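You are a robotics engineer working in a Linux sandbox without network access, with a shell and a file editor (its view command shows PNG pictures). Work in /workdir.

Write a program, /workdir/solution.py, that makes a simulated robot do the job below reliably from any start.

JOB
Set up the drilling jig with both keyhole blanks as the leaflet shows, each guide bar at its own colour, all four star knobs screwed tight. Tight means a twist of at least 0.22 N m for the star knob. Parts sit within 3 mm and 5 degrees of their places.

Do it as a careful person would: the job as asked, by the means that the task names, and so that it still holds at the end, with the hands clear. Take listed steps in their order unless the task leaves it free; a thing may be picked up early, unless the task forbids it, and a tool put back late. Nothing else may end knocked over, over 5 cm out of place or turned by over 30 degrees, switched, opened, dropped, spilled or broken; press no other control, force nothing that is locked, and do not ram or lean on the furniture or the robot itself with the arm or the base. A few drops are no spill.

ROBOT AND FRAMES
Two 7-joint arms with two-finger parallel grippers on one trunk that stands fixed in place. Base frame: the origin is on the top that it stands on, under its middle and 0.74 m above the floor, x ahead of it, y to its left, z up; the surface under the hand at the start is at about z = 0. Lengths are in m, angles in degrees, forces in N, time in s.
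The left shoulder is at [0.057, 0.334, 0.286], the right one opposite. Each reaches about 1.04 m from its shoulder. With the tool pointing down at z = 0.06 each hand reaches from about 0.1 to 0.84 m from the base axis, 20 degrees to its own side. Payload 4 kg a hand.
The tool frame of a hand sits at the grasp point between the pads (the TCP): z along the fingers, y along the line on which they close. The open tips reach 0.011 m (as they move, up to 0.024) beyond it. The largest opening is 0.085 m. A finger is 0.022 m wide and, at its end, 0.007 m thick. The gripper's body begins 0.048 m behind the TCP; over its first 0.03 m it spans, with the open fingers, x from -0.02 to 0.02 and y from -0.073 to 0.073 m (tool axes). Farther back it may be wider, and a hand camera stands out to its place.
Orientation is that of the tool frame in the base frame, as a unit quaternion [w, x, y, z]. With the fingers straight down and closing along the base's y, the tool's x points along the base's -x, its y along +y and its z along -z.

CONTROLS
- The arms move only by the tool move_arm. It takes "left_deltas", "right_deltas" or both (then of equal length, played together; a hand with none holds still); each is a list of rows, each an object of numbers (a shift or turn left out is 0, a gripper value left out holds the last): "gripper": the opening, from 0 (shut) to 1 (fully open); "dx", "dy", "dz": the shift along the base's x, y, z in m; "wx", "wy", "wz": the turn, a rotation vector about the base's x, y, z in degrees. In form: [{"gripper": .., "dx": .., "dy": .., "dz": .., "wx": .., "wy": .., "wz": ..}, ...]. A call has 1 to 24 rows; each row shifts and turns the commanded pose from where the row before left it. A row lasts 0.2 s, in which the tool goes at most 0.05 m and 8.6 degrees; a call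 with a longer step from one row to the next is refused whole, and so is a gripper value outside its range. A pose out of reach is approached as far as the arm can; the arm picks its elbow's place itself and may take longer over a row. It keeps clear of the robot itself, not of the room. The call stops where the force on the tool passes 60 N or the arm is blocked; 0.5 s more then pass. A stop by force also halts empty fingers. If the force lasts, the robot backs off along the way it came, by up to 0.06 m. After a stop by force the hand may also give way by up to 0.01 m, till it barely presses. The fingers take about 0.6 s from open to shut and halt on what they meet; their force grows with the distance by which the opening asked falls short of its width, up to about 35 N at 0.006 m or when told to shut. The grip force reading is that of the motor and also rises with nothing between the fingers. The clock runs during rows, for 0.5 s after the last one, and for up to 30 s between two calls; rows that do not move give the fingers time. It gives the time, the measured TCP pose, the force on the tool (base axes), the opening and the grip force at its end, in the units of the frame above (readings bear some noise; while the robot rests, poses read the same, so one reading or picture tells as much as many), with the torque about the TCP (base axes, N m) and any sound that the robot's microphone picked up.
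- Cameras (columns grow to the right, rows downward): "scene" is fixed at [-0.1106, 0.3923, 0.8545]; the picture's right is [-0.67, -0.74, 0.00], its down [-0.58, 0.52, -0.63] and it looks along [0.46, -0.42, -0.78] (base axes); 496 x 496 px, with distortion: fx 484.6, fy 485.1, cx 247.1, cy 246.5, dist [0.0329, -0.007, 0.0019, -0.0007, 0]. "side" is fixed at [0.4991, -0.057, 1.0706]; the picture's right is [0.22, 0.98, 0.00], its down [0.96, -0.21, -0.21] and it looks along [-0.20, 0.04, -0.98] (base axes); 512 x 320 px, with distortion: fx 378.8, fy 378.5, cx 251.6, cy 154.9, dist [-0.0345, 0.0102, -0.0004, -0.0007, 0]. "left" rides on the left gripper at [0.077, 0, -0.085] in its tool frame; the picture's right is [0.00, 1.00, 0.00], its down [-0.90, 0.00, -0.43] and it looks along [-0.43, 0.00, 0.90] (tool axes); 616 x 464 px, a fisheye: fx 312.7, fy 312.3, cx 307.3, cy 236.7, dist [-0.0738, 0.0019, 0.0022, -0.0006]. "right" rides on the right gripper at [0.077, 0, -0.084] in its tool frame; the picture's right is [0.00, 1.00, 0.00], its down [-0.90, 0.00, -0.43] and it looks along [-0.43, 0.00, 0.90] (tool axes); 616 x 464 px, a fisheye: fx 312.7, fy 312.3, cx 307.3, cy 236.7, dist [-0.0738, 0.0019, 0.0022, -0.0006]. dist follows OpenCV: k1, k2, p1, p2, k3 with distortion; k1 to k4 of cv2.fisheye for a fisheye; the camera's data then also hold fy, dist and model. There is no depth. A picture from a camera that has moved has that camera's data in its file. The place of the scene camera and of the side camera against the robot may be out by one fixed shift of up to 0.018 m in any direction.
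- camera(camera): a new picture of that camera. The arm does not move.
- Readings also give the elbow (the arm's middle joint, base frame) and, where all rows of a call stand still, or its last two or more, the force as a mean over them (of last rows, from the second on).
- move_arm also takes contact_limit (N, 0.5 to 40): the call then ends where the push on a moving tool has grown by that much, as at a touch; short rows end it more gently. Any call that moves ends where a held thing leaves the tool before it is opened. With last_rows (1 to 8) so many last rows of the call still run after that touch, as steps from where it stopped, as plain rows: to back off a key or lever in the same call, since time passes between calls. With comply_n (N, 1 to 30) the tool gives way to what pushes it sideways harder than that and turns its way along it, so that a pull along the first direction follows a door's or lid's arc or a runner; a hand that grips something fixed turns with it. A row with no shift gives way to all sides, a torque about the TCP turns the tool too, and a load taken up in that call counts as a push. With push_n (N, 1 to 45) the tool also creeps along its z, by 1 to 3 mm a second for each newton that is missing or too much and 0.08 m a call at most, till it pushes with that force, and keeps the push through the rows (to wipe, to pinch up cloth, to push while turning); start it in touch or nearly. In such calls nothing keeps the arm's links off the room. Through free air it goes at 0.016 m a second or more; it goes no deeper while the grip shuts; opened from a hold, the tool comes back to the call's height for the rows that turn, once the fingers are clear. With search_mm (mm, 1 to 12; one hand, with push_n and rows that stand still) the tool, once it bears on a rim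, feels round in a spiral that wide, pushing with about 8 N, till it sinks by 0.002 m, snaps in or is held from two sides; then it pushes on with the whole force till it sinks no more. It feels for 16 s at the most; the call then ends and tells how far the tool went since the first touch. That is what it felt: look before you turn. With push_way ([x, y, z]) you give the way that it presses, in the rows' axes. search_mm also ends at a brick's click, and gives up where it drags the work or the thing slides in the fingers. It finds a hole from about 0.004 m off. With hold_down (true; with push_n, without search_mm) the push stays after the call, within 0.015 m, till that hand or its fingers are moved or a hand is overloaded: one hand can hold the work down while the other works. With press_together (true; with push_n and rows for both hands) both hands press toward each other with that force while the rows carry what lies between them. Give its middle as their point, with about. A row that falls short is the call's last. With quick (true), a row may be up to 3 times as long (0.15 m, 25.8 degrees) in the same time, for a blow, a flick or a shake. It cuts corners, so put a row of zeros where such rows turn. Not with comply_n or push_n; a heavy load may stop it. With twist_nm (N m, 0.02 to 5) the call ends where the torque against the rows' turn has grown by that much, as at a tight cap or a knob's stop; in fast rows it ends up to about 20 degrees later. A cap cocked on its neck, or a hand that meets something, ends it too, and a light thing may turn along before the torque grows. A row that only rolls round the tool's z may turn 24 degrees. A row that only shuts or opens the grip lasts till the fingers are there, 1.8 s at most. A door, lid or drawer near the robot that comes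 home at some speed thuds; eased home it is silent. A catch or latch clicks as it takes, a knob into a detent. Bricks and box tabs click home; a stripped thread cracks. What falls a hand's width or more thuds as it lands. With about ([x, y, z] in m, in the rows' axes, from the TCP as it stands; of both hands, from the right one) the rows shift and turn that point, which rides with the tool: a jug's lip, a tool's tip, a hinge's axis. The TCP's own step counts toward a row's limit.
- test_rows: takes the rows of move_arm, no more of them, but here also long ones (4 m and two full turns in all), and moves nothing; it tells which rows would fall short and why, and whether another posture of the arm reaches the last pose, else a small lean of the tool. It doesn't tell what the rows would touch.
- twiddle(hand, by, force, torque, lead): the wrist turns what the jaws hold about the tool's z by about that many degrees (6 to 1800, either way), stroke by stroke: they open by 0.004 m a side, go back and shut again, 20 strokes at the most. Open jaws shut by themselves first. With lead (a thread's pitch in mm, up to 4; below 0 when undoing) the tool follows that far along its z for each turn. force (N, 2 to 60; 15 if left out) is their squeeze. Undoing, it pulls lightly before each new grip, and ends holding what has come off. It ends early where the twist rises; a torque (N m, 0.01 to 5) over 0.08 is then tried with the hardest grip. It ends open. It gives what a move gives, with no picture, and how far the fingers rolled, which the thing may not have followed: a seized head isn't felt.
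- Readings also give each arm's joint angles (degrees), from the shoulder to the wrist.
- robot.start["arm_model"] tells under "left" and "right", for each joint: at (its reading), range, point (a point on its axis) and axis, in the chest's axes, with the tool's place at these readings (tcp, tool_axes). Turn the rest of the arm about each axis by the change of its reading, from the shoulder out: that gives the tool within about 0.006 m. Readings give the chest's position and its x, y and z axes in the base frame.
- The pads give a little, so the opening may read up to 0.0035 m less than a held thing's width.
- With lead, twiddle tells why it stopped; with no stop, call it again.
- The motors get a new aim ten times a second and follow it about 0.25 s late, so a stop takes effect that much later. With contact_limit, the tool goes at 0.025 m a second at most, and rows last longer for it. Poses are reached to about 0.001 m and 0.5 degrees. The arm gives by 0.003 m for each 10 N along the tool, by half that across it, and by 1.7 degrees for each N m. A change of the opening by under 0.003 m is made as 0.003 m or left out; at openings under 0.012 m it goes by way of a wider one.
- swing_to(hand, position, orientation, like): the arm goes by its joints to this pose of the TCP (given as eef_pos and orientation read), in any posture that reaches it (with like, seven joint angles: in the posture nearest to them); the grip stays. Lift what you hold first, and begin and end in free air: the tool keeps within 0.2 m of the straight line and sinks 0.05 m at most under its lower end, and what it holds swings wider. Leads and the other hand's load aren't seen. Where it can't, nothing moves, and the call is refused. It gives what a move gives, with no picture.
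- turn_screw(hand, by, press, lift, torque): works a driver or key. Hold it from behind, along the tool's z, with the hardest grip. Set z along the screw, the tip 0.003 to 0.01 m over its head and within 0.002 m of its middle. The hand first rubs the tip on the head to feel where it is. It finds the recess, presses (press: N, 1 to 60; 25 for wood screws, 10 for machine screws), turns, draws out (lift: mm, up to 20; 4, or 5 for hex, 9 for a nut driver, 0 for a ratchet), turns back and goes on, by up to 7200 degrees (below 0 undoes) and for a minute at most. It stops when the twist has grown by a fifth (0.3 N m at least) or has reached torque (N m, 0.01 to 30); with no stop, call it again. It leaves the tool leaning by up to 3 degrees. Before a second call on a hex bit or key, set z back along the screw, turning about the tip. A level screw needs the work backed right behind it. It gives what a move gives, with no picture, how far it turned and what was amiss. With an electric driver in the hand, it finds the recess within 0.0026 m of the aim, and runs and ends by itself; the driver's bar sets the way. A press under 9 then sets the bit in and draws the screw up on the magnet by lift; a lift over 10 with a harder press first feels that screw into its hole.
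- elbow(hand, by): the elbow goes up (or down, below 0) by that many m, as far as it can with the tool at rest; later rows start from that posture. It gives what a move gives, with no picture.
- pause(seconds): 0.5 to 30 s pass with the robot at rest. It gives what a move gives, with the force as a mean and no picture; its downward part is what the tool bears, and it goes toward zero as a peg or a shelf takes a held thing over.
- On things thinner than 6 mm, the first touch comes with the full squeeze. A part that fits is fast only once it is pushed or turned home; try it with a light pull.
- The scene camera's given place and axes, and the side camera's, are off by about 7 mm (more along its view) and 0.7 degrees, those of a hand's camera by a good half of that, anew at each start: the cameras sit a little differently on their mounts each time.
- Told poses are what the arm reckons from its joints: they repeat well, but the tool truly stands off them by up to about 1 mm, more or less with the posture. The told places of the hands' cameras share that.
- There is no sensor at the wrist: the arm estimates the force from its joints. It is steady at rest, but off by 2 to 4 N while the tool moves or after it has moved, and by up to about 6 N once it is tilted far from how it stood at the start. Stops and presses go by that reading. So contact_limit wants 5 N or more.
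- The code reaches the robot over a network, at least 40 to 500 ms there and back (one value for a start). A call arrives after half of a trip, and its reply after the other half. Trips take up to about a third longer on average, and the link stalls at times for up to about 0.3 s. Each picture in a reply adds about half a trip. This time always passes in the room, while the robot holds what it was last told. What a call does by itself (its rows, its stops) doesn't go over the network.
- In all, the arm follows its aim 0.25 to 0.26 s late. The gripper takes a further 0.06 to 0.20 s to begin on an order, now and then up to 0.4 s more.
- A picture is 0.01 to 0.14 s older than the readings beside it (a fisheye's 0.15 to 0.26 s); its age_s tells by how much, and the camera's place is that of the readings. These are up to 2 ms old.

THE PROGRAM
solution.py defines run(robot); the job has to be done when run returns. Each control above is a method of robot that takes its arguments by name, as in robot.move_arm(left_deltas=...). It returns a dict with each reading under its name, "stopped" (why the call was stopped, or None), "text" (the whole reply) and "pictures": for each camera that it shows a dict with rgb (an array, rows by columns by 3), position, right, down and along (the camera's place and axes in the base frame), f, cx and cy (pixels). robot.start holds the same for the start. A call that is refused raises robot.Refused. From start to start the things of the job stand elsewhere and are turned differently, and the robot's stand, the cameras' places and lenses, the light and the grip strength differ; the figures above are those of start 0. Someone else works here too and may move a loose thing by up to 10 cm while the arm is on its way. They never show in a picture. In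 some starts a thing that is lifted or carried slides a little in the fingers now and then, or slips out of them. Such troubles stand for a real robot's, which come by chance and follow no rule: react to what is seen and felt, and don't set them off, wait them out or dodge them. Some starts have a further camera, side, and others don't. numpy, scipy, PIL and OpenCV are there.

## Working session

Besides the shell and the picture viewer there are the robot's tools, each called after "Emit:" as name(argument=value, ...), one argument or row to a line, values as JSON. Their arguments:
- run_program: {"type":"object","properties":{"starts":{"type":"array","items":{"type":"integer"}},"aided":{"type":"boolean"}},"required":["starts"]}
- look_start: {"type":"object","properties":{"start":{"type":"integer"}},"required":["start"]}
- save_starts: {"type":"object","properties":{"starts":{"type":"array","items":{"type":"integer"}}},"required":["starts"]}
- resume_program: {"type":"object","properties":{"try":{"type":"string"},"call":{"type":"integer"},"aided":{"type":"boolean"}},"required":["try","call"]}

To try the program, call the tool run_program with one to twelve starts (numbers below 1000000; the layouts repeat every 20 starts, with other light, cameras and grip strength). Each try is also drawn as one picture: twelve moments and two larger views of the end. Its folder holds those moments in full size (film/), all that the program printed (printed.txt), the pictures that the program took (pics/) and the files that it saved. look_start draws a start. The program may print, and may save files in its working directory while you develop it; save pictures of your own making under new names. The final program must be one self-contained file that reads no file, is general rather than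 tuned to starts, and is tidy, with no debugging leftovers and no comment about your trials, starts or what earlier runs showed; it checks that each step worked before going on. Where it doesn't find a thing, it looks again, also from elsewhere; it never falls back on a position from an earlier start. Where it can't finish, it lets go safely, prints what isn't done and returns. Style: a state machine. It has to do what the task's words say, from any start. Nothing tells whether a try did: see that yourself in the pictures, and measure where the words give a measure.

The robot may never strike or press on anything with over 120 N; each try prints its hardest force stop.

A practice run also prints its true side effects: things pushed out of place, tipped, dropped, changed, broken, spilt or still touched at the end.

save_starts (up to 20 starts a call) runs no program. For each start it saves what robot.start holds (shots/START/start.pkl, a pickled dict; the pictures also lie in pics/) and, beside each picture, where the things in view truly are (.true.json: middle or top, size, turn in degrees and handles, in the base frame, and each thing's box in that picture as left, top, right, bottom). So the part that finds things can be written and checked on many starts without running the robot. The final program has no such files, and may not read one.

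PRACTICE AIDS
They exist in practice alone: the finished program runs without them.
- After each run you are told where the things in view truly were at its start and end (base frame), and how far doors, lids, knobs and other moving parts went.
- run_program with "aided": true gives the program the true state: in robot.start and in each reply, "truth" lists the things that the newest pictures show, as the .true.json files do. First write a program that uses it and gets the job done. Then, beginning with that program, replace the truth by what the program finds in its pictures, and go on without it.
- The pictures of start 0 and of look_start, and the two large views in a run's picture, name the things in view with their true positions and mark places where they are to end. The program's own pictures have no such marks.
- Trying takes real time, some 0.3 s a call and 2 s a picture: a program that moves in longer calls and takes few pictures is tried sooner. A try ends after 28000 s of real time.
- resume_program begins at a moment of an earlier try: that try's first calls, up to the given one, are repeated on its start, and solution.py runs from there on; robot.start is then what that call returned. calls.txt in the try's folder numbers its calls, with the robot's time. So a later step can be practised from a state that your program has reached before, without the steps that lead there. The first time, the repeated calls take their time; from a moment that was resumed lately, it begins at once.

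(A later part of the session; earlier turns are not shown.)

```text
truly, at the end (base frame, m): locating pin middle [0.462, 0.011, 0.028], turned -90.0 degrees; locating pin middle [0.059, -0.63, 0.281], turned 151.0 degrees; locating pin middle [0.386, -0.053, 0.028], turned -100.0 degrees; locating pin middle [0.498, 0.011, 0.028], turned -90.0 degrees; locating pin middle [0.498, -0.025, 0.028], turned -90.0 degrees; locating pin middle [0.498, -0.061, 0.028], turned -90.0 degrees; backing strip middle [0.071, -0.231, 0.005], turned -179.0 degrees; keyhole blank middle [0.3, 0.083, 0.023], turned -90.0 degrees; blue guide bar middle [0.333, -0.345, 0.014], turned -91.0 degrees; drill bush middle [0.409, 0.054, 0.011], turned -124.0 degrees; drill bush middle [0.379, -0.462, 0.011], turned -28.0 degrees; backing strip middle [0.238, -0.384, 0.005], turned -72.0 degrees; keyhole blank middle [0.3, 0.207, 0.023], turned 90.0 degrees; red guide bar middle [0.391, -0.331, 0.014], turned -90.0 degrees; drill bush middle [0.514, -0.252, 0.008], turned -1.0 degrees; drill bush middle [0.177, -0.089, 0.011], turned 72.0 degrees
and fell short
   recover call 114 at [385.1 -50.8 93.0][-0.8 -0.3 165.2] open 8.1
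   set down [0.7 0.2 -8.2]
   pin block [479.1 -24.6 0.3][0.0 -0.0 0.3] 0.95 edge 1.00 86
   pin block [478.4 -168.6 -0.0][0.0 -0.0 0.2] 0.60 edge 0.51 69
   plan right cost 0.1 grip [-0.0 0.0 52.1][0.0 -0.0 0.0]
   again [-0.3 -0.1 0.4][-0.0 -0.0 -0.1] 1.00 45
   gripped 8.1 off [0.1 0.3 0.9][-0.3 -0.2 0.3]
LINE_UP: the hand fell short
   recover call 137 at [387.6 -50.6 93.6][0.5 -0.6 150.3] open 8.1
LINE_UP: the hand fell short
   recover call 141 at [386.4 -51.2 92.5][-0.3 -0.3 150.3] open 8.1
LINE_UP: the hand fell short
   recover call 145 at [385.8 -52.0 91.3][0.3 -0.6 150.3] open 8.1
   set down [0.2 -0.3 -7.5]
   pin block [479.1 -24.8 0.2][0.0 -0.0 0.2] 0.95 edge 1.00 86
   pin block [478.2 -168.9 0.0][-0.0 -0.0 -179.8] 0.60 edge 0.51 69
   plan right cost 0.0 grip [-0.0 0.0 52.1][0.0 -0.0 0.0]
   again [0.0 0.0 0.3][-0.0 -0.0 0.1] 1.00 69
   gripped 8.1 off [0.1 0.1 0.4][-0.3 -0.0 -0.3]
LINE_UP: stopped on the way: stopped in row 3 (right hand): the held thing left the tool; the commanded pose is now the measured one
   recover call 166 at [460.8 -25.1 142.3][0.0 -0.0 135.5] open 0.0
the locating pin has left the fingers
   pin block [479.3 -24.7 0.2][-0.0 0.0 0.2] 0.94 edge 1.00 86
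   pin block [478.5 -168.6 0.0][-0.0 -0.0 0.2] 0.59 edge 0.52 69
   plan right cost 0.1 grip [-0.0 0.0 52.1][0.0 -0.0 0.0]
   again [0.4 0.2 -0.0][-0.0 -0.0 0.1] 1.00 57
   gripped 8.1 off [-0.4 0.2 0.3][-0.0 0.4 0.1]
LINE_UP: the hand fell short
   recover call 187 at [385.8 -50.0 94.3][-0.6 -0.3 120.3] open 8.1
LINE_UP: the hand fell short
   recover call 191 at [386.1 -51.9 94.3][-0.7 -0.1 120.2] open 8.1
   set down [-0.3 0.0 -8.4]
   pin block [479.5 -24.7 0.0][-0.0 0.0 0.2] 0.94 edge 1.00 86
   pin block [480.8 -168.1 0.1][-0.0 -0.0 6.2] 0.60 edge 0.22 69
   plan right cost 0.1 grip [-0.0 0.0 52.1][0.0 -0.0 0.0]
   again [0.5 0.1 -0.1][0.0 -0.0 0.1] 1.00 57
   gripped 8.1 off [-0.3 0.2 0.4][0.1 0.2 -0.2]
LINE_UP: the hand fell short
   recover call 214 at [385.9 -50.3 94.0][-0.4 -0.0 105.2] open 8.1
LINE_UP: the hand fell short
   recover call 218 at [386.8 -51.4 93.0][0.0 -0.5 105.2] open 8.1
Not done: locating pin, locating pin, locating pin, locating pin, locating pin, locating pin, backing strip, backing strip, keyhole blank, keyhole blank, red guide bar, blue guide bar, drill bush, drill bush, drill bush, drill bush, star knob, star knob, star knob, star knob
left 20 cpu 35

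start 8: the program ran to its end; ended at 342 s after 221 calls; force stops 0; side effects: jig pin is still touched; picture: runs/016_start8/film.png
truly, at the start (base frame, m): locating pin middle [0.462, 0.511, 0.028], turned -90.0 degrees; locating pin middle [0.462, 0.475, 0.028], turned -90.0 degrees; locating pin middle [0.462, 0.439, 0.028], turned -90.0 degrees; locating pin middle [0.498, 0.511, 0.028], turned -90.0 degrees; locating pin middle [0.498, 0.475, 0.028], turned -90.0 degrees; locating pin middle [0.498, 0.439, 0.028], turned -90.0 degrees; backing strip middle [0.086, 0.162, 0.005], turned 66.0 degrees; keyhole blank middle [0.3, 0.583, 0.023], turned -90.0 degrees; blue guide bar middle [0.337, 0.135, 0.014], turned -93.0 degrees; drill bush middle [0.159, 0.32, 0.011], turned 3.0 degrees; drill bush middle [0.179, 0.275, 0.011], turned 31.0 degrees; backing strip middle [0.272, 0.162, 0.005], turned -87.0 degrees; keyhole blank middle [0.3, 0.707, 0.023], turned 90.0 degrees; red guide bar middle [0.386, 0.163, 0.014], turned -93.0 degrees; drill bush middle [0.572, 0.061, 0.011], turned 174.0 degrees; drill bush middle [0.423, 0.372, 0.011], turned -22.0 degrees
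truly, at the end (base frame, m): locating pin middle [0.462, 0.511, 0.028], turned -90.0 degrees; locating pin middle [0.06, 0.63, 0.278], turned -22.0 degrees; locating pin middle [0.386, 0.447, 0.028], turned -81.0 degrees; locating pin middle [0.498, 0.511, 0.028], turned -90.0 degrees; locating pin middle [0.498, 0.475, 0.028], turned -90.0 degrees; locating pin middle [0.498, 0.439, 0.028], turned -90.0 degrees; backing strip middle [0.086, 0.162, 0.005], turned 66.0 degrees; keyhole blank middle [0.3, 0.583, 0.023], turned -90.0 degrees; blue guide bar middle [0.337, 0.135, 0.014], turned -93.0 degrees; drill bush middle [0.159, 0.32, 0.011], turned 3.0 degrees; drill bush middle [0.179, 0.275, 0.011], turned 31.0 degrees; backing strip middle [0.272, 0.162, 0.005], turned -87.0 degrees; keyhole blank middle [0.3, 0.707, 0.023], turned 90.0 degrees; red guide bar middle [0.386, 0.163, 0.014], turned -93.0 degrees; drill bush middle [0.572, 0.061, 0.011], turned 174.0 degrees; drill bush middle [0.423, 0.372, 0.011], turned -22.0 degrees
ff [0.6 0.2 0.8][-0.0 0.0 0.2]
LINE_UP: the hand fell short
   recover call 109 at [387.6 447.8 94.3][-0.1 -0.3 90.5] open 7.9
LINE_UP: the hand fell short
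   recover call 113 at [388.3 447.1 93.1][-0.1 -0.5 90.0] open 7.9
   set down [0.0 0.5 -7.3]
   pin block [480.8 475.2 0.1][-0.0 -0.0 0.2] 0.94 edge 1.00 86
   plan left cost 0.0 grip [-0.0 0.0 52.1][0.0 -0.0 0.0]
   again [0.5 0.2 0.2][-0.0 -0.0 0.0] 0.98 53
   gripped 7.9 off [-0.2 -0.2 0.6][0.1 0.2 -0.0]
PICK: stopped on the way: stopped in row 4 (left hand): the held thing left the tool; the commanded pose is now the measured one
   recover call 133 at [462.8 475.7 86.9][-0.3 -0.0 105.3] open 0.0
the locating pin has left the fingers
   pin block [480.5 475.3 0.4][0.0 -0.0 0.2] 0.96 edge 1.00 86
   plan left cost 0.1 grip [-0.0 0.0 52.1][0.0 -0.0 0.0]
   again [0.5 0.1 -0.1][0.0 0.0 -0.0] 1.00 56
   gripped 7.9 off [-0.5 0.8 0.7][-0.0 -0.3 0.0]
LINE_UP: the hand fell short
   recover call 155 at [388.4 448.2 95.4][-0.3 -0.6 120.3] open 7.9
LINE_UP: the hand fell short
   recover call 159 at [387.7 448.8 94.6][-0.1 -0.4 120.3] open 7.9
   set down [0.0 -0.2 -8.1]
   pin block [480.6 475.4 0.3][0.0 -0.0 0.3] 0.95 edge 0.99 86
   pin block [482.2 332.0 0.1][0.0 -0.0 5.8] 0.60 edge 0.20 69
   plan left cost 0.1 grip [-0.0 0.0 52.1][0.0 -0.0 0.0]
   again [-0.2 0.2 0.2][-0.0 0.0 -0.1] 1.00 71
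   gripped 7.9 off [0.2 0.4 -0.4][-0.1 0.3 -0.0]
LINE_UP: the hand fell short
   recover call 182 at [389.2 446.9 96.4][-1.0 -0.0 135.1] open 7.9
LINE_UP: the hand fell short
   recover call 186 at [388.3 447.6 95.4][-0.7 -0.3 135.2] open 7.9
LINE_UP: the hand fell short
   recover call 190 at [388.3 448.2 94.2][-0.7 -0.3 135.2] open 7.9
   set down [-1.0 -0.3 -7.2]
   pin block [480.5 475.3 0.3][0.0 0.0 0.3] 0.95 edge 0.99 86
   pin block [486.7 331.3 -0.1][0.0 -0.0 0.3] 0.60 edge 0.54 69
   plan left cost 0.1 grip [-0.0 0.0 52.1][0.0 -0.0 0.0]
   again [0.1 0.2 0.3][-0.0 -0.0 -0.0] 1.00 43
   gripped 7.9 off [0.1 0.2 -0.8][-0.2 0.2 -0.3]
LINE_UP: the hand fell short
   recover call 213 at [389.7 447.6 97.4][-1.1 -0.6 150.1] open 7.9
LINE_UP: the hand fell short
   recover call 217 at [387.6 447.6 96.6][-0.3 0.3 150.0] open 7.9
Not done: locating pin, locating pin, locating pin, locating pin, locating pin, locating pin, backing strip, backing strip, keyhole blank, keyhole blank, red guide bar, blue guide bar, drill bush, drill bush, drill bush, drill bush, star knob, star knob, star knob, star knob
left 20 cpu 35

start 9: the program ran to its end; ended at 320 s after 203 calls; force stops 0; side effects: none; picture: runs/016_start9/film.png
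truly, at the start (base frame, m): locating pin middle [0.462, 0.111, 0.028], turned -90.0 degrees; locating pin middle [0.462, 0.075, 0.028], turned -90.0 degrees; locating pin middle [0.462, 0.039, 0.028], turned -90.0 degrees; locating pin middle [0.498, 0.111, 0.028], turned -90.0 degrees; locating pin middle [0.498, 0.075, 0.028], turned -90.0 degrees; locating pin middle [0.498, 0.039, 0.028], turned -90.0 degrees; backing strip middle [0.112, -0.199, 0.005], turned -167.0 degrees; keyhole blank middle [0.3, 0.183, 0.023], turned -90.0 degrees; blue guide bar middle [0.335, -0.337, 0.014], turned 93.0 degrees; drill bush middle [0.181, 0.014, 0.011], turned -47.0 degrees; drill bush middle [0.428, -0.382, 0.011], turned 135.0 degrees; backing strip middle [0.26, -0.268, 0.005], turned -100.0 degrees; keyhole blank middle [0.3, 0.307, 0.023], turned 90.0 degrees; red guide bar middle [0.385, -0.274, 0.014], turned -90.0 degrees; drill bush middle [0.432, -0.068, 0.011], turned -91.0 degrees; drill bush middle [0.2, -0.03, 0.011], turned 50.0 degrees
truly, at the end (base frame, m): locating pin middle [0.453, -0.515, 0.004], turned 176.0 degrees; locating pin middle [0.48, 0.083, 0.023], turned -78.0 degrees; locating pin middle [0.386, 0.047, 0.028], turned -117.0 degrees; locating pin middle [0.498, 0.111, 0.028], turned -90.0 degrees; locating pin middle [0.498, 0.075, 0.028], turned -91.0 degrees; locating pin middle [0.498, 0.039, 0.028], turned -90.0 degrees; backing strip middle [0.112, -0.199, 0.005], turned -167.0 degrees; keyhole blank middle [0.3, 0.183, 0.023], turned -90.0 degrees; blue guide bar middle [0.335, -0.337, 0.014], turned 93.0 degrees; drill bush middle [0.181, 0.014, 0.011], turned -47.0 degrees; drill bush middle [0.428, -0.382, 0.011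], turned 135.0 degrees; backing strip middle [0.26, -0.268, 0.005], turned -100.0 degrees; keyhole blank middle [0.3, 0.307, 0.023], turned 90.0 degrees; red guide bar middle [0.385, -0.274, 0.014], turned -90.0 degrees; drill bush middle [0.432, -0.068, 0.011], turned -91.0 degrees; drill bush middle [0.2, -0.03, 0.011], turned 50.0 degrees
-68.6 0.0][0.0 -0.0 173.7] 0.59 edge 0.20 69
   plan right cost 0.0 grip [-0.0 0.0 52.1][0.0 -0.0 0.0]
   again [0.2 0.0 0.3][-0.0 -0.0 -0.1] 0.98 46
   gripped 8.0 off [-0.1 0.0 -0.2][0.0 -0.0 0.2]
LINE_UP: the hand fell short
   recover call 107 at [389.8 49.6 97.8][-0.7 -0.8 164.9] open 8.0
LINE_UP: the hand fell short
   recover call 111 at [386.9 49.2 96.9][-0.3 -0.3 165.1] open 8.0
   set down [0.4 0.3 6.9]
   pin block [479.6 76.0 -0.2][-0.0 -0.0 -0.1] 0.91 edge 0.95 86
   pin block [482.8 -92.6 0.1][-0.0 0.0 6.7] 0.59 edge 0.13 69
   plan right cost 0.0 grip [-0.0 0.0 52.1][0.0 -0.0 0.0]
   again [-0.1 0.2 0.3][0.0 0.0 0.0] 1.00 53
   gripped 8.0 off [0.3 -0.2 0.1][-0.1 0.0 -0.2]
LINE_UP: the hand fell short
   recover call 134 at [389.1 49.9 97.8][-0.8 -0.5 164.8] open 8.0
LINE_UP: the hand fell short
   recover call 138 at [387.2 49.8 96.9][-0.3 -0.5 164.9] open 8.0
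LINE_UP: the hand fell short
   recover call 142 at [387.1 50.2 95.7][-0.3 -0.3 164.9] open 8.0
   set down [0.1 -0.1 -7.4]
   pin block [479.7 75.9 -0.0][-0.0 -0.0 -0.1] 0.91 edge 1.00 86
   pin block [478.3 -91.1 0.1][-0.0 -0.0 0.2] 0.60 edge 0.33 69
   plan right cost 0.1 grip [-0.0 0.0 52.1][0.0 -0.0 0.0]
   again [0.1 -0.1 0.6][-0.0 0.0 -0.1] 1.00 57
   gripped 8.0 off [-0.4 -0.3 0.4][0.3 0.2 -0.2]
LINE_UP: the hand fell short
   recover call 165 at [387.4 50.0 97.0][-1.2 -0.3 150.0] open 8.0
LINE_UP: the hand fell short
   recover call 169 at [386.7 51.1 95.8][-0.2 -0.8 150.1] open 8.0
LINE_UP: the hand fell short
   recover call 173 at [386.4 50.2 94.6][-1.1 -0.5 150.1] open 8.0
   set down [-0.1 0.1 -7.8]
   pin block [479.7 76.0 -0.1][0.0 -0.0 -0.1] 0.92 edge 1.00 86
   pin block [480.9 -88.8 0.1][-0.0 0.0 173.7] 0.60 edge 0.17 69
   plan right cost 0.0 grip [-0.0 0.0 52.1][0.0 -0.0 0.0]
   again [0.2 0.4 0.4][-0.0 -0.0 0.0] 1.00 79
   gripped 8.0 off [0.3 -0.6 0.0][-0.1 0.2 -0.0]
LINE_UP: the hand fell short
   recover call 196 at [387.5 50.0 96.9][-0.3 -0.4 135.0] open 8.0
LINE_UP: the hand fell short
   recover call 200 at [387.4 49.9 95.7][-0.4 -0.7 135.0] open 8.0
Not done: locating pin, locating pin, locating pin, locating pin, locating pin, locating pin, backing strip, backing strip, keyhole blank, keyhole blank, red guide bar, blue guide bar, drill bush, drill bush, drill bush, drill bush, star knob, star knob, star knob, star knob
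FINISH: stopped on the way: stopped (right hand): the held thing left the tool; the commanded pose is now the measured one
left 20 cpu 32

start 14: the program ran to its end; ended at 392 s after 210 calls; force stops 0; side effects: jig pin is still touched; picture: runs/016_start14/film.png
truly, at the start (base frame, m): locating pin middle [0.462, 0.211, 0.028], turned -90.0 degrees; locating pin middle [0.462, 0.175, 0.028], turned -90.0 degrees; locating pin middle [0.462, 0.139, 0.028], turned -90.0 degrees; locating pin middle [0.498, 0.211, 0.028], turned -90.0 degrees; locating pin middle [0.498, 0.175, 0.028], turned -90.0 degrees; locating pin middle [0.498, 0.139, 0.028], turned -90.0 degrees; backing strip middle [0.141, -0.192, 0.005], turned 34.0 degrees; keyhole blank middle [0.3, 0.283, 0.023], turned -90.0 degrees; blue guide bar middle [0.342, -0.15, 0.014], turned -90.0 degrees; drill bush middle [0.137, 0.056, 0.011], turned -47.0 degrees; drill bush middle [0.342, -0.029, 0.011], turned -146.0 degrees; backing strip middle [0.269, -0.172, 0.005], turned -93.0 degrees; keyhole blank middle [0.3, 0.407, 0.023], turned 90.0 degrees; red guide bar middle [0.399, -0.157, 0.014], turned -83.0 degrees; drill bush middle [0.424, 0.268, 0.011], turned 17.0 degrees; drill bush middle [0.276, 0.229, 0.008], turned 3.0 degrees
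truly, at the end (base frame, m): locating pin middle [0.462, 0.211, 0.028], turned -90.0 degrees; locating pin middle [0.06, 0.63, 0.28], turned 17.0 degrees; locating pin middle [0.386, 0.147, 0.028], turned -27.0 degrees; locating pin middle [0.498, 0.211, 0.028], turned -90.0 degrees; locating pin middle [0.498, 0.175, 0.028], turned -90.0 degrees; locating pin middle [0.498, 0.139, 0.028], turned -90.0 degrees; backing strip middle [0.141, -0.192, 0.005], turned 34.0 degrees; keyhole blank middle [0.3, 0.283, 0.023], turned -90.0 degrees; blue guide bar middle [0.342, -0.15, 0.014], turned -90.0 degrees; drill bush middle [0.137, 0.056, 0.011], turned -47.0 degrees; drill bush middle [0.342, -0.029, 0.011], turned -146.0 degrees; backing strip middle [0.269, -0.172, 0.005], turned -93.0 degrees; keyhole blank middle [0.3, 0.407, 0.023], turned 90.0 degrees; red guide bar middle [0.399, -0.157, 0.014], turned -83.0 degrees; drill bush middle [0.424, 0.268, 0.011], turned 17.0 degrees; drill bush middle [0.276, 0.229, 0.008], turned 3.0 degrees
ECK: the locating pin isn't in its place
   recover call 95 at [385.0 147.0 84.4][-0.1 0.3 90.1] open 8.0
   pin block [479.2 175.1 0.3][0.0 -0.0 -0.2] 0.94 edge 1.00 86
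   plan left cost 0.0 grip [-0.0 0.0 52.1][0.0 -0.0 0.0]
   again [0.1 0.1 0.0][-0.0 -0.0 -0.0] 1.00 53
   gripped 8.0 off [-0.3 0.0 0.6][0.0 0.4 0.1]
LINE_UP: the hand fell short
   recover call 112 at [387.5 146.7 94.2][-0.4 0.5 89.8] open 8.0
LINE_UP: the hand fell short
   recover call 116 at [386.7 146.8 93.0][-0.9 0.3 89.8] open 8.0
   set down [-0.1 -0.2 -6.5]
   pin block [479.2 175.1 0.3][0.0 -0.0 -0.2] 0.95 edge 1.00 86
   pin block [477.1 31.4 -0.0][0.0 -0.0 179.7] 0.58 edge 0.56 57
   plan left cost 0.0 grip [-0.0 0.0 52.1][0.0 -0.0 0.0]
   again [0.1 -0.2 -0.1][-0.0 -0.0 0.0] 1.00 56
   gripped 8.0 off [0.4 -0.3 0.6][0.1 0.4 0.1]
LINE_UP: the hand fell short
   recover call 139 at [388.5 144.2 94.1][-0.8 -0.0 104.7] open 8.0
LINE_UP: the hand fell short
   recover call 143 at [387.3 145.7 92.9][-0.8 0.4 104.8] open 8.0
LINE_UP: the hand fell short
   recover call 147 at [386.3 145.8 91.9][-0.4 -0.0 104.8] open 8.0
   set down [-0.4 -0.2 -7.6]
   pin block [479.2 174.8 0.0][0.0 -0.0 -0.2] 0.94 edge 1.00 86
   pin block [477.1 31.3 -0.0][0.0 -0.0 179.7] 0.58 edge 0.56 55
   plan left cost 0.1 grip [-0.0 0.0 52.1][0.0 -0.0 0.0]
   again [-0.1 0.0 0.5][-0.0 -0.0 0.1] 1.00 70
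   gripped 8.0 off [0.5 0.4 -0.3][0.0 -0.3 -0.3]
LINE_UP: the hand fell short
   recover call 170 at [387.6 144.3 94.5][-0.3 -0.1 119.6] open 8.0
LINE_UP: the hand fell short
   recover call 174 at [387.4 145.4 93.5][-0.3 0.4 120.4] open 8.0
LINE_UP: the hand fell short
   recover call 178 at [386.7 145.6 91.9][0.0 -0.1 119.9] open 8.0
   set down [0.1 -0.2 -7.1]
   pin block [479.3 174.9 0.3][-0.0 -0.0 -0.2] 0.95 edge 1.00 86
   pin block [479.4 30.3 0.1][0.0 -0.0 6.0] 0.60 edge 0.20 69
   plan left cost 0.1 grip [-0.0 0.0 52.1][0.0 -0.0 0.0]
   again [0.0 -0.2 0.2][0.0 0.0 0.1] 1.00 44
   gripped 8.0 off [0.0 0.6 -0.3][0.2 -0.2 0.1]
LINE_UP: the hand fell short
   recover call 201 at [387.6 145.5 94.4][-0.6 0.1 134.8] open 8.0
LINE_UP: the hand fell short
   recover call 205 at [386.6 145.6 92.8][-0.1 -0.0 134.8] open 8.0
Not done: locating pin, locating pin, locating pin, locating pin, locating pin, locating pin, backing strip, backing strip, keyhole blank, keyhole blank, red guide bar, blue guide bar, drill bush, drill bush, drill bush, drill bush, star knob, star knob, star knob, star knob
left 20 cpu 32

start 18: the program ran to its end; ended at 390 s after 209 calls; force stops 0; side effects: jig pin is still touched; picture: runs/016_start18/film.png
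truly, at the start (base frame, m): locating pin middle [0.462, 0.011, 0.028], turned -90.0 degrees; locating pin middle [0.462, -0.025, 0.028], turned -90.0 degrees; locating pin middle [0.462, -0.061, 0.028], turned -90.0 degrees; locating pin middle [0.498, 0.011, 0.028], turned -90.0 degrees; locating pin middle [0.498, -0.025, 0.028], turned -90.0 degrees; locating pin middle [0.498, -0.061, 0.028], turned -90.0 degrees; backing strip middle [0.166, -0.204, 0.005], turned 97.0 degrees; keyhole blank middle [0.3, 0.083, 0.023], turned -90.0 degrees; blue guide bar middle [0.342, -0.374, 0.014], turned -88.0 degrees; drill bush middle [0.424, -0.172, 0.011], turned 46.0 degrees; drill bush middle [0.518, -0.281, 0.011], turned 147.0 degrees; backing strip middle [0.207, -0.408, 0.005], turned 157.0 degrees; keyhole blank middle [0.3, 0.207, 0.023], turned 90.0 degrees; red guide bar middle [0.404, -0.365, 0.014], turned -81.0 degrees; drill bush middle [0.455, -0.26, 0.011], turned -102.0 degrees; drill bush middle [0.606, -0.371, 0.011], turned -42.0 degrees
truly, at the end (base frame, m): locating pin middle [0.061, -0.63, 0.28], turned 103.0 degrees; locating pin middle [0.477, -0.024, 0.032], turned -92.0 degrees; locating pin middle [0.386, -0.053, 0.028], turned -101.0 degrees; locating pin middle [0.498, 0.011, 0.028], turned -90.0 degrees; locating pin middle [0.499, -0.025, 0.028], turned -91.0 degrees; locating pin middle [0.498, -0.061, 0.028], turned -90.0 degrees; backing strip middle [0.166, -0.204, 0.005], turned 97.0 degrees; keyhole blank middle [0.3, 0.083, 0.023], turned -90.0 degrees; blue guide bar middle [0.342, -0.374, 0.014], turned -88.0 degrees; drill bush middle [0.424, -0.172, 0.011], turned 46.0 degrees; drill bush middle [0.518, -0.281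, 0.011], turned 147.0 degrees; backing strip middle [0.207, -0.408, 0.005], turned 157.0 degrees; keyhole blank middle [0.3, 0.207, 0.023], turned 90.0 degrees; red guide bar middle [0.404, -0.365, 0.014], turned -81.0 degrees; drill bush middle [0.455, -0.26, 0.011], turned -102.0 degrees; drill bush middle [0.606, -0.371, 0.011], turned -42.0 degrees
1.2][-0.5 -0.0 164.5] open 8.0
   pin block [479.8 -26.1 0.1][-0.0 0.0 -0.2] 0.94 edge 0.97 86
   pin block [482.8 -169.7 0.0][0.0 0.0 -5.9] 0.59 edge 0.17 69
   plan right cost 0.0 grip [-0.0 0.0 52.1][0.0 -0.0 0.0]
   again [-0.1 -0.4 0.4][-0.0 -0.0 0.1] 0.94 47
   gripped 8.0 off [-0.3 0.3 0.5][-0.2 0.0 -0.0]
LINE_UP: the hand fell short
   recover call 111 at [387.5 -53.5 94.7][-0.2 -0.5 164.5] open 8.0
LINE_UP: the hand fell short
   recover call 115 at [386.2 -52.6 93.4][-0.7 0.3 165.1] open 8.0
   set down [-0.8 -0.4 4.1]
   pin block [479.7 -25.8 0.6][-0.0 0.0 -0.2] 0.91 edge 0.97 86
   pin block [482.5 -170.4 0.0][0.0 0.0 -6.6] 0.58 edge 0.20 69
   plan right cost 0.0 grip [-0.0 0.0 52.1][0.0 -0.0 0.0]
   again [0.0 -0.1 0.0][-0.0 0.0 0.1] 0.98 52
   gripped 8.0 off [-0.4 -0.3 -0.1][-0.2 0.1 -0.2]
LINE_UP: the hand fell short
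   recover call 138 at [387.3 -52.4 95.2][-1.2 -0.7 164.4] open 8.0
LINE_UP: the hand fell short
   recover call 142 at [386.6 -52.6 93.5][0.0 -0.3 164.9] open 8.0
LINE_UP: the hand fell short
   recover call 146 at [387.0 -52.1 92.8][-0.3 0.2 164.5] open 8.0
   set down [0.4 0.4 -7.7]
   pin block [479.6 -26.0 0.4][-0.0 0.0 -0.2] 0.91 edge 0.99 86
   pin block [484.7 -169.5 -0.1][0.0 0.0 -0.1] 0.59 edge 0.49 69
   plan right cost 0.1 grip [-0.0 0.0 52.1][0.0 -0.0 0.0]
   again [0.3 -0.3 0.1][0.0 0.0 0.2] 0.89 53
   gripped 8.0 off [-0.1 0.2 0.5][0.1 0.0 -0.3]
LINE_UP: the hand fell short
   recover call 169 at [388.4 -52.3 95.1][-0.7 -0.5 179.8] open 8.0
LINE_UP: the hand fell short
   recover call 173 at [387.0 -52.6 94.0][-0.5 -0.4 179.8] open 8.0
LINE_UP: the hand fell short
   recover call 177 at [386.7 -52.1 92.7][-0.4 -0.4 179.8] open 8.0
   set down [1.0 -0.3 -7.0]
   pin block [479.9 -25.9 0.1][-0.0 -0.0 -0.4] 0.90 edge 0.98 86
   pin block [478.0 -169.2 -0.0][0.0 0.0 -0.1] 0.59 edge 0.52 69
   plan right cost 0.1 grip [-0.0 0.0 52.1][0.0 -0.0 0.0]
   again [0.3 -0.5 0.3][0.0 -0.0 0.3] 1.00 53
   gripped 8.0 off [0.0 0.1 0.4][-0.1 0.1 -0.0]
LINE_UP: the hand fell short
   recover call 200 at [388.1 -52.8 95.1][-0.7 -0.5 179.8] open 8.0
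LINE_UP: the hand fell short
   recover call 204 at [387.1 -52.9 94.1][-0.7 -0.5 179.9] open 8.0
Not done: locating pin, locating pin, locating pin, locating pin, locating pin, locating pin, backing strip, backing strip, keyhole blank, keyhole blank, red guide bar, blue guide bar, drill bush, drill bush, drill bush, drill bush, star knob, star knob, star knob, star knob
left 20 cpu 32
```

```bash
cd /workdir && head -16 runs/016_start0/printed.txt; awk '$1>=76 && $1<=92' runs/016_start0/log.txt | cut -c1-330; grep -h -m1 felt runs/016_*/printed.txt
```

```text
left camera: [1.3 -2.9 -1.7] plate [314.4 -8.7 -0.0][0.1 -0.0 0.4] 0.16 3
right camera: [-0.9 -2.4 -3.2] plate [313.3 -10.7 -0.1][-0.0 -0.0 0.2] 0.14 3
== 0 locating pin call 68
   pin block [478.9 74.4 -0.4][-0.0 -0.0 0.1] 0.93 edge 1.00 86
   plan right cost 0.1 grip [-0.0 0.0 52.1][0.0 -0.0 0.0]
   again [0.1 0.1 0.0][-0.0 0.0 0.0] 1.00 51
   gripped 7.9 off [0.0 0.0 0.7][-0.2 0.1 -0.1]
   at seat [0.4 -0.2 0.4] 0.96 196; held [-0.0 0.0 -0.0][0.0 -0.0 -0.0] 0.00 6 open 7.9 call 84
   down [0.3 0.3 0.2] [0.0 -0.5 0.7] F [-0.1 -0.4  0.3]
   pressed [2.2 0.0 -15.4] F [-4.5 -7.4 34.8]
   felt -16.9 False
CHECK: the locating pin isn't in its place
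   recover call 92 at [384.8 46.6 76.9][-0.0 0.2 -179.5] open 7.9
   pin block [479.1 74.4 -0.3][-0.0 0.0 0.1] 0.95 edge 0.95 86
   pin block [485.4 -69.6 -0.1][0.0 0.0 0.2] 0.60 edge 0.52 69
   plan right cost 0.0 grip [-0.0 0.0 52.1][0.0 -0.0 0.0]
76 t=153.5 move_arm {'right_deltas': '1rows dx=0.3 dy=0.1 dz=-15.1 wx=-0.1 wy=-0.1 wz=-0.0 g=None'} -> [460.9 38.6 91.3] F [0.3, 0.4, 1.8] M [-0.14, -0.12, 0.05] open 0.0148 q [43.6, 43.9, 2.3, 82.8, -2.3, 53.2, -10.4] 
77 t=155.5 move_arm {'right_deltas': '7rows dx=0.0 dy=-0.1 dz=-34.8 wx=-0.1 wy=-0.1 wz=-0.0 g=None', 'contact_limit': 7} -> [461.0 38.3 56.1] F [0.0, 0.4, 1.9] M [0.15, 0.06, 0.09] open 0.0148 q [43.9, 46.9, 2.4, 84.3, -2.1, 48.7, -10.8] 
78 t=156.6 move_arm {'right_deltas': '1rows dx=0.0 dy=0.0 dz=0.0 wx=0.0 wy=0.0 wz=0.0 g=0.0'} -> [461.3 38.1 57.5] F [0.0, 0.3, 1.0] M [0.17, 0.04, 0.07] open 0.0079 q [43.9, 46.8, 2.4, 84.3, -2.1, 48.8, -10.8] 
79 t=158.0 move_arm {'right_deltas': '4rows dx=0.0 dy=0.0 dz=30.0 wx=0.0 wy=0.0 wz=0.0 g=None'} -> [461.0 38.6 87.5] F [0.0, -0.4, -0.2] M [0.24, 0.19, 0.09] open 0.0079 q [44.0, 44.2, 2.5, 83.0, -1.9, 52.7, -10.9] 
80 t=159.3 move_arm {'right_deltas': '3rows dx=0.0 dy=0.0 dz=54.7 wx=0.0 wy=0.0 wz=0.0 g=None'} -> [461.0 38.1 142.1] F [-0.1, -0.8, 1.0] M [0.3, -0.03, 0.04] open 0.0079 q [44.0, 40.0, 2.4, 79.7, -1.5, 60.2, -11.2] 
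81 t=162.0 swing_to {'hand': 'right', 'position': [0.385, 0.046, 0.141], 'orientation': [-0.0, 1.0, 0.002, 0.0], 'like': [49.242, 34.741, 0.0, 90.34, 0.051, 54.882, -49.026]} -> [384.7 46.4 141.6] F [0.3, 0.2, 0.2] M [0.3, -0.01, -0.03] open 0.0079 q [49.6, 34.6, 0.7, 90.5, -0.3, 54.7, -48.4] 
82 t=163.3 move_arm {'right_deltas': '3rows dx=0.2 dy=0.1 dz=-57.1 wx=-0.0 wy=0.2 wz=-0.2 g=None'} -> [385.1 46.9 84.6] F [0.8, 0.3, 0.4] M [0.1, 0.16, -0.05] open 0.0079 q [49.7, 39.7, 0.8, 93.6, -0.5, 46.8, -48.7] 
84 camera right
85 t=165.5 move_arm {'right_deltas': '1rows dx=0.2 dy=-0.6 dz=-11.1 wx=0.1 wy=0.1 wz=0.2 g=None'} -> [385.4 46.0 73.3] F [0.3, 0.7, 0.3] M [0.1, 0.15, 0.18] open 0.0079 q [48.9, 40.7, 0.3, 94.2, -0.8, 45.0, -47.7] 
86 t=167.6 move_arm {'right_deltas': '5rows dx=0.0 dy=0.0 dz=-19.9 wx=0.0 wy=0.0 wz=0.0 g=None', 'contact_limit': 8} -> [385.3 45.8 57.2] F [-0.1, -0.4, 0.3] M [0.19, 0.05, 0.02] open 0.0079 q [49.0, 42.3, 0.3, 94.8, -0.8, 42.9, -47.7] 
87 t=170.2 move_arm {'right_deltas': '10rows dx=0.0 dy=0.0 dz=0.0 wx=0.0 wy=0.0 wz=0.0 g=None', 'push_n': 35.0, 'push_way': [0, 0, -1]} -> [387.5 46.3 41.1] F [-4.5, -7.4, 34.8] M [-0.15, 0.28, 0.11] open 0.0079 q [49.0, 44.1, 0.5, 95.0, -0.8, 40.9, -47.6] 
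88 t=172.3 move_arm {'right_deltas': '1rows dx=0.0 dy=0.0 dz=0.0 wx=0.0 wy=0.0 wz=0.0 g=0.15294117647058825'} -> [387.6 46.2 41.2] F [0.0, -0.9, 0.3] M [0.27, 0.09, -0.07] open 0.013 q [49.1, 44.1, 0.6, 95.0, -0.8, 41.0, -47.6] 
89 t=173.8 move_arm {'right_deltas': '4rows dx=0.0 dy=0.0 dz=35.0 wx=0.0 wy=0.0 wz=0.0 g=None'} -> [385.1 45.7 58.6] F [-0.2, 0.7, -0.6] M [0.26, -0.07, 0.05] open 0.013 q [49.3, 42.1, 0.6, 94.9, -0.8, 42.9, -47.8] 
90 t=174.8 move_arm {'right_deltas': '1rows dx=-0.5 dy=0.7 dz=0.0 wx=0.0 wy=0.0 wz=0.0 g=0.0'} -> [384.7 46.2 58.0] F [0.4, 0.2, -0.3] M [0.27, -0.07, 0.03] open 0.0079 q [49.4, 42.1, 0.7, 94.9, -0.7, 43.0, -48.0] 
91 t=175.7 move_arm {'right_deltas': '1rows dx=0.0 dy=0.0 dz=-1.0 wx=0.0 wy=0.0 wz=0.0 g=None', 'contact_limit': 6} -> [384.8 46.3 58.0] F [-0.1, 0.1, 2.2] M [0.25, -0.04, 0.02] open 0.0079 q [49.4, 42.1, 0.6, 94.9, -0.7, 43.0, -47.9] 
92 t=176.5 move_arm {'right_deltas': '1rows dx=0.0 dy=0.0 dz=20.0 wx=0.0 wy=0.0 wz=0.0 g=None'} -> [384.8 46.6 76.9] F [0.1, 0.1, 0.1] M [0.24, -0.02, -0.15] open 0.0079 q [49.4, 40.3, 0.7, 94.1, -0.7, 45.6, -47.9] 
   felt -16.9 False
   felt -9.8 False
   felt -9.9 False
   felt -13.5 False
   felt -11.4 False
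   felt -6.9 False
   felt -14.6 False
   felt -11.7 False
   felt -14.1 False
   felt -8.2 False
   felt -16.3 False
```

```bash
cd /workdir && for s in 1 2 5; do grep -A4 -B1 -m1 "push_n': 35" runs/016_start$s/log.txt | sed -E "s/ (wx|wy|wz)=[-0-9.]+//g; s/ q \[.*\] ?/ /; s/ M \[[^]]*\]//" | cut -c1-260; echo; done; grep -B1 -A3 "push_n" runs/014_start5/log.txt | sed -E "s/ (wx|wy|wz)=[-0-9.]+//g; s/ q \[[^]]*\] ?/ /; s/ M \[[^]]*\]//" | cut -c1-300 | head -30
```

```text
92 t=172.8 move_arm {'left_deltas': '6rows dx=0.0 dy=0.0 dz=-20.1 g=None', 'contact_limit': 8} -> [335.6 96.3 56.7] F [-1.4, -0.6, 6.8] open 0.0081 
93 t=175.4 move_arm {'left_deltas': '10rows dx=0.0 dy=0.0 dz=0.0 g=None', 'push_n': 35.0, 'push_way': [0, 0, -1]} -> [336.0 95.4 41.7] F [-5.9, 1.1, 26.1] open 0.0081 
94 t=177.0 move_arm {'left_deltas': '1rows dx=0.0 dy=0.0 dz=0.0 g=0.15294117647058825'} -> [335.9 95.5 41.8] F [-0.5, -0.2, 1.3] open 0.0133 
95 t=178.4 move_arm {'left_deltas': '4rows dx=0.0 dy=0.0 dz=35.0 g=None'} -> [336.4 96.2 65.3] F [-1.9, -0.6, 0.8] open 0.0133 
96 t=179.6 move_arm {'left_deltas': '1rows dx=-0.9 dy=-0.2 dz=0.0 g=0.0'} -> [335.1 96.2 65.1] F [-1.8, 0.0, 1.3] open 0.0081 
97 t=180.5 move_arm {'left_deltas': '1rows dx=0.0 dy=0.0 dz=-1.0 g=None', 'contact_limit': 6} -> [335.1 96.3 65.1] F [-2.2, 0.0, 3.8] open 0.0081 

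88 t=162.2 move_arm {'left_deltas': '5rows dx=0.0 dy=0.0 dz=-19.9 g=None', 'contact_limit': 8} -> [386.3 146.4 57.1] F [0.5, 0.7, 1.3] open 0.0079 
89 t=164.8 move_arm {'left_deltas': '10rows dx=0.0 dy=0.0 dz=0.0 g=None', 'push_n': 35.0, 'push_way': [0, 0, -1]} -> [386.3 145.1 42.4] F [-4.1, 3.0, 31.8] open 0.0079 
90 t=166.4 move_arm {'left_deltas': '1rows dx=0.0 dy=0.0 dz=0.0 g=0.15294117647058825'} -> [386.1 145.1 42.5] F [0.8, 0.1, 0.1] open 0.0124 
91 t=167.9 move_arm {'left_deltas': '4rows dx=0.0 dy=0.0 dz=35.0 g=None'} -> [385.9 146.0 63.5] F [1.2, 0.7, -2.2] open 0.0127 
92 t=168.9 move_arm {'left_deltas': '1rows dx=0.5 dy=0.6 dz=0.0 g=0.0'} -> [386.4 146.4 63.6] F [-0.3, 0.5, -1.4] open 0.0079 
93 t=169.8 move_arm {'left_deltas': '1rows dx=0.0 dy=0.0 dz=-1.0 g=None', 'contact_limit': 6} -> [386.5 146.4 63.5] F [-0.2, 0.8, 0.9] open 0.0079 

90 t=203.4 move_arm {'left_deltas': '1rows dx=0.0 dy=0.0 dz=-3.1 g=None', 'contact_limit': 8} -> [387.9 149.9 56.9] F [-1.4, 0.2, 0.7] open 0.0081 
91 t=206.4 move_arm {'left_deltas': '10rows dx=0.0 dy=0.0 dz=0.0 g=None', 'push_n': 35.0, 'push_way': [0, 0, -1]} -> [387.4 147.9 42.9] F [-7.8, 1.6, 33.4] open 0.0081 
92 t=208.7 move_arm {'left_deltas': '1rows dx=0.0 dy=0.0 dz=0.0 g=0.15294117647058825'} -> [387.5 148.0 43.0] F [0.5, 0.4, 1.5] open 0.0127 
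93 t=210.4 move_arm {'left_deltas': '4rows dx=0.0 dy=0.0 dz=35.0 g=None'} -> [387.9 149.8 63.3] F [-1.0, 0.4, -0.8] open 0.0127 
94 t=212.1 move_arm {'left_deltas': '1rows dx=-0.4 dy=-2.7 dz=0.0 g=0.0'} -> [387.9 149.3 63.2] F [-0.1, 2.9, 0.1] open 0.0081 
95 t=213.2 move_arm {'left_deltas': '1rows dx=0.0 dy=0.0 dz=-1.0 g=None', 'contact_limit': 6} -> [387.8 149.3 63.2] F [-0.2, 3.7, 2.7] open 0.0081 

1 t=1127.4 move_arm {'left_deltas': '2rows dx=0.0 dy=0.0 dz=0.0 g=None', 'push_n': 8, 'search_mm': 3, 'push_way': [0, 0, -1]} -> [362.0 8.0 105.2] F [1.3, -0.7, 0.2] open 0.03 
2 t=1129.9 move_arm {'left_deltas': '4rows dx=0.0 dy=0.0 dz=0.0 g=None', 'push_n': 6} -> [361.9 8.1 104.9] F [-1.4, -0.1, 5.0] open 0.03 
3 t=1132.4 move_arm {'left_deltas': '4rows dx=0.0 dy=0.0 dz=0.0 g=None', 'push_n': 6} -> [361.9 8.2 104.6] F [-1.9, 3.2, 6.0] open 0.03 
4 t=1134.9 move_arm {'left_deltas': '4rows dx=0.0 dy=0.0 dz=0.0 g=None', 'push_n': 6} -> [361.8 8.2 104.3] F [-1.8, 1.8, 6.5] open 0.03 
5 t=1197.2 twiddle {'hand': 'left', 'by': 1800, 'force': 25, 'torque': 0.35, 'lead': 1.25} -> [361.7 7.9 100.7] F [-0.8, -0.5, -1.0] open 0.0451 
6 t=1259.7 twiddle {'hand': 'left', 'by': 1800, 'force': 25, 'torque': 0.35, 'lead': 1.25} -> [361.8 7.7 97.7] F [-0.4, -0.8, -1.0] open 0.0451 
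7 t=1315.3 twiddle {'hand': 'left', 'by': 1800, 'force': 25, 'torque': 0.35, 'lead': 1.25} -> [362.2 8.1 95.9] F [1.6, -0.9, -0.2] open 0.0451 
```

```bash
cd /workdir && cat > dev/lg <<'E'
#!/bin/bash
# lg RUN FROM TO
awk -v a=$2 -v b=$3 '$1>=a && $1<=b' runs/$1/log.txt | sed -E "s/ (d[xyz]|w[xyz])=-?0\.[0-4]//g; s/ g=None//; s/ q \[[^]]*\] ?/ /; s/ M \[[^]]*\]//; s/move_arm //; s/_deltas//; s/'orientation'.*\}//; s/[{}',]//g" | cut -c1-${4:-220}
E
chmod +x dev/lg; dev/lg 015_start5 1 40 | grep -B2 -A3 "push_n: [23]" | head -40; grep -n "push_n" runs/013_start5/log.txt | head -3 | cut -c1-100; dev/lg 013_start5 1 1000 | grep -B1 -A3 "push_n" | head -24
```

```text
1 t=898.2 left: 8rows push_n: 10 -> [267.3 125.6 86.4] F [-1.2 1.1 11.7] open 0.0159 
2 t=900.7 left: 8rows push_n: 15 -> [267.7 125.4 85.3] F [-1.7 1.0 14.3] open 0.0159 
3 t=903.2 left: 8rows push_n: 20 -> [268.2 125.7 82.1] F [-3.1 3.2 21.0] open 0.0159 
4 t=905.8 left: 8rows push_n: 25 -> [268.2 125.7 81.5] F [-2.9 3.7 24.5] open 0.0159 
5 t=908.3 left: 8rows push_n: 30 -> [268.2 125.7 81.4] F [-3.3 4.7 29.7] open 0.0159 
6 t=910.9 left: 8rows push_n: 38 -> [268.2 125.7 81.4] F [-4.5 5.5 37.7] open 0.0159 
7 t=913.6 left: 1rows g=0.2588235294117647 -> [268.1 125.8 81.6] F [-1.0 -0.1 -0.6] open 0.0224 
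8 t=915.0 left: 2rows dz=30.0 -> [267.5 125.2 97.6] F [-0.7 0.4 -1.3] open 0.0224 
10 camera left
72:89 t=196.2 move_arm {'left_deltas': '2rows dx=0.0 dy=0.0 dz=0.0 wx=0.0 wy=0.0 wz=0.0 g=None', 'pu
174:211 t=400.4 move_arm {'left_deltas': '2rows dx=0.0 dy=0.0 dz=0.0 wx=0.0 wy=0.0 wz=0.0 g=None', '
196:237 t=451.6 move_arm {'left_deltas': '2rows dx=0.0 dy=0.0 dz=0.0 wx=0.0 wy=0.0 wz=0.0 g=None', '
88 t=190.8 left: 7rows dz=-19.9 contact_limit: 8 -> [387.4 146.9 69.9] F [-0.7 0.8 0.5] open 0.0081 
89 t=196.2 left: 2rows push_n: 12 search_mm: 4 push_way: [0 0 -1] -> [387.2 150.3 56.5] F [-1.0 -1.2 0.0] open 0.0081 
90 t=197.3 left: 1rows dz=-2.9 contact_limit: 8 -> [387.4 150.2 56.5] F [-2.5 -0.2 6.6] open 0.0081 
91 t=199.0 left: 1rows g=0.15294117647058825 -> [387.5 150.3 56.5] F [-0.7 -0.6 -0.8] open 0.0127 
92 t=201.2 left: 6rows dz=50.0 -> [386.7 150.0 104.0] F [0.6 -0.4 -1.7] open 0.0127 
--
210 t=395.8 left: 7rows dz=-20.2 contact_limit: 8 -> [246.4 44.0 70.3] F [-0.6 -0.3 0.2] open 0.0081 
211 t=400.4 left: 2rows push_n: 12 search_mm: 4 push_way: [0 0 -1] -> [245.3 43.2 57.2] F [0.1 1.0 1.3] open 0.0081 
212 t=402.0 left: 1rows dz=-2.8 contact_limit: 8 -> [245.3 43.2 57.2] F [-0.2 0.5 1.3] open 0.0081 
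213 t=403.3 left: 1rows g=0.15294117647058825 -> [245.3 43.2 57.2] F [0.0 0.6 1.1] open 0.0127 
214 t=405.3 left: 5rows dz=50.0 -> [244.9 43.4 107.8] F [-0.2 0.6 -1.3] open 0.0127 
--
236 t=445.2 left: 20rows dz=-57.0 contact_limit: 8 -> [363.0 112.1 76.5] F [-0.2 -0.9 1.2] open 0.03 
237 t=451.6 left: 2rows push_n: 12 search_mm: 4 push_way: [0 0 -1] -> [361.2 111.6 42.7] F [0.5 -0.4 -0.7] open 0.03 
238 t=452.8 left: 1rows dz=-2.0 contact_limit: 8 -> [361.6 111.7 42.7] F [0.2 0.6 3.9] open 0.03 
239 t=455.0 left: 1rows g=0.41176470588235287 -> [361.5 111.8 42.6] F [0.9 0.1 -0.8] open 0.0348 
240 t=457.2 left: 6rows dz=50.0 -> [361.1 111.5 91.0] F [-0.6 0.4 -1.4] open 0.0348 
--
262 t=499.6 left: 20rows dz=-57.4 contact_limit: 8 -> [268.7 68.3 74.4] F [-0.2 0.4 -1.1] open 0.03 
263 t=505.8 left: 2rows push_n: 12 search_mm: 4 push_way: [0 0 -1] -> [267.2 68.3 42.0] F [-0.5 0.9 0.2] open 0.03 
264 t=506.9 left: 1rows dz=-1.1 contact_limit: 8 -> [267.2 68.3 42.0] F [-0.6 1.4 2.4] open 0.03 
265 t=508.2 left: 1rows g=0.41176470588235287 -> [267.0 68.0 41.5] F [-0.7 -0.2 1.0] open 0.0348 
266 t=510.2 left: 5rows dz=50.0 -> [267.2 68.5 91.5] F [-0.3 0.1 -1.5] open 0.0348 
--
```

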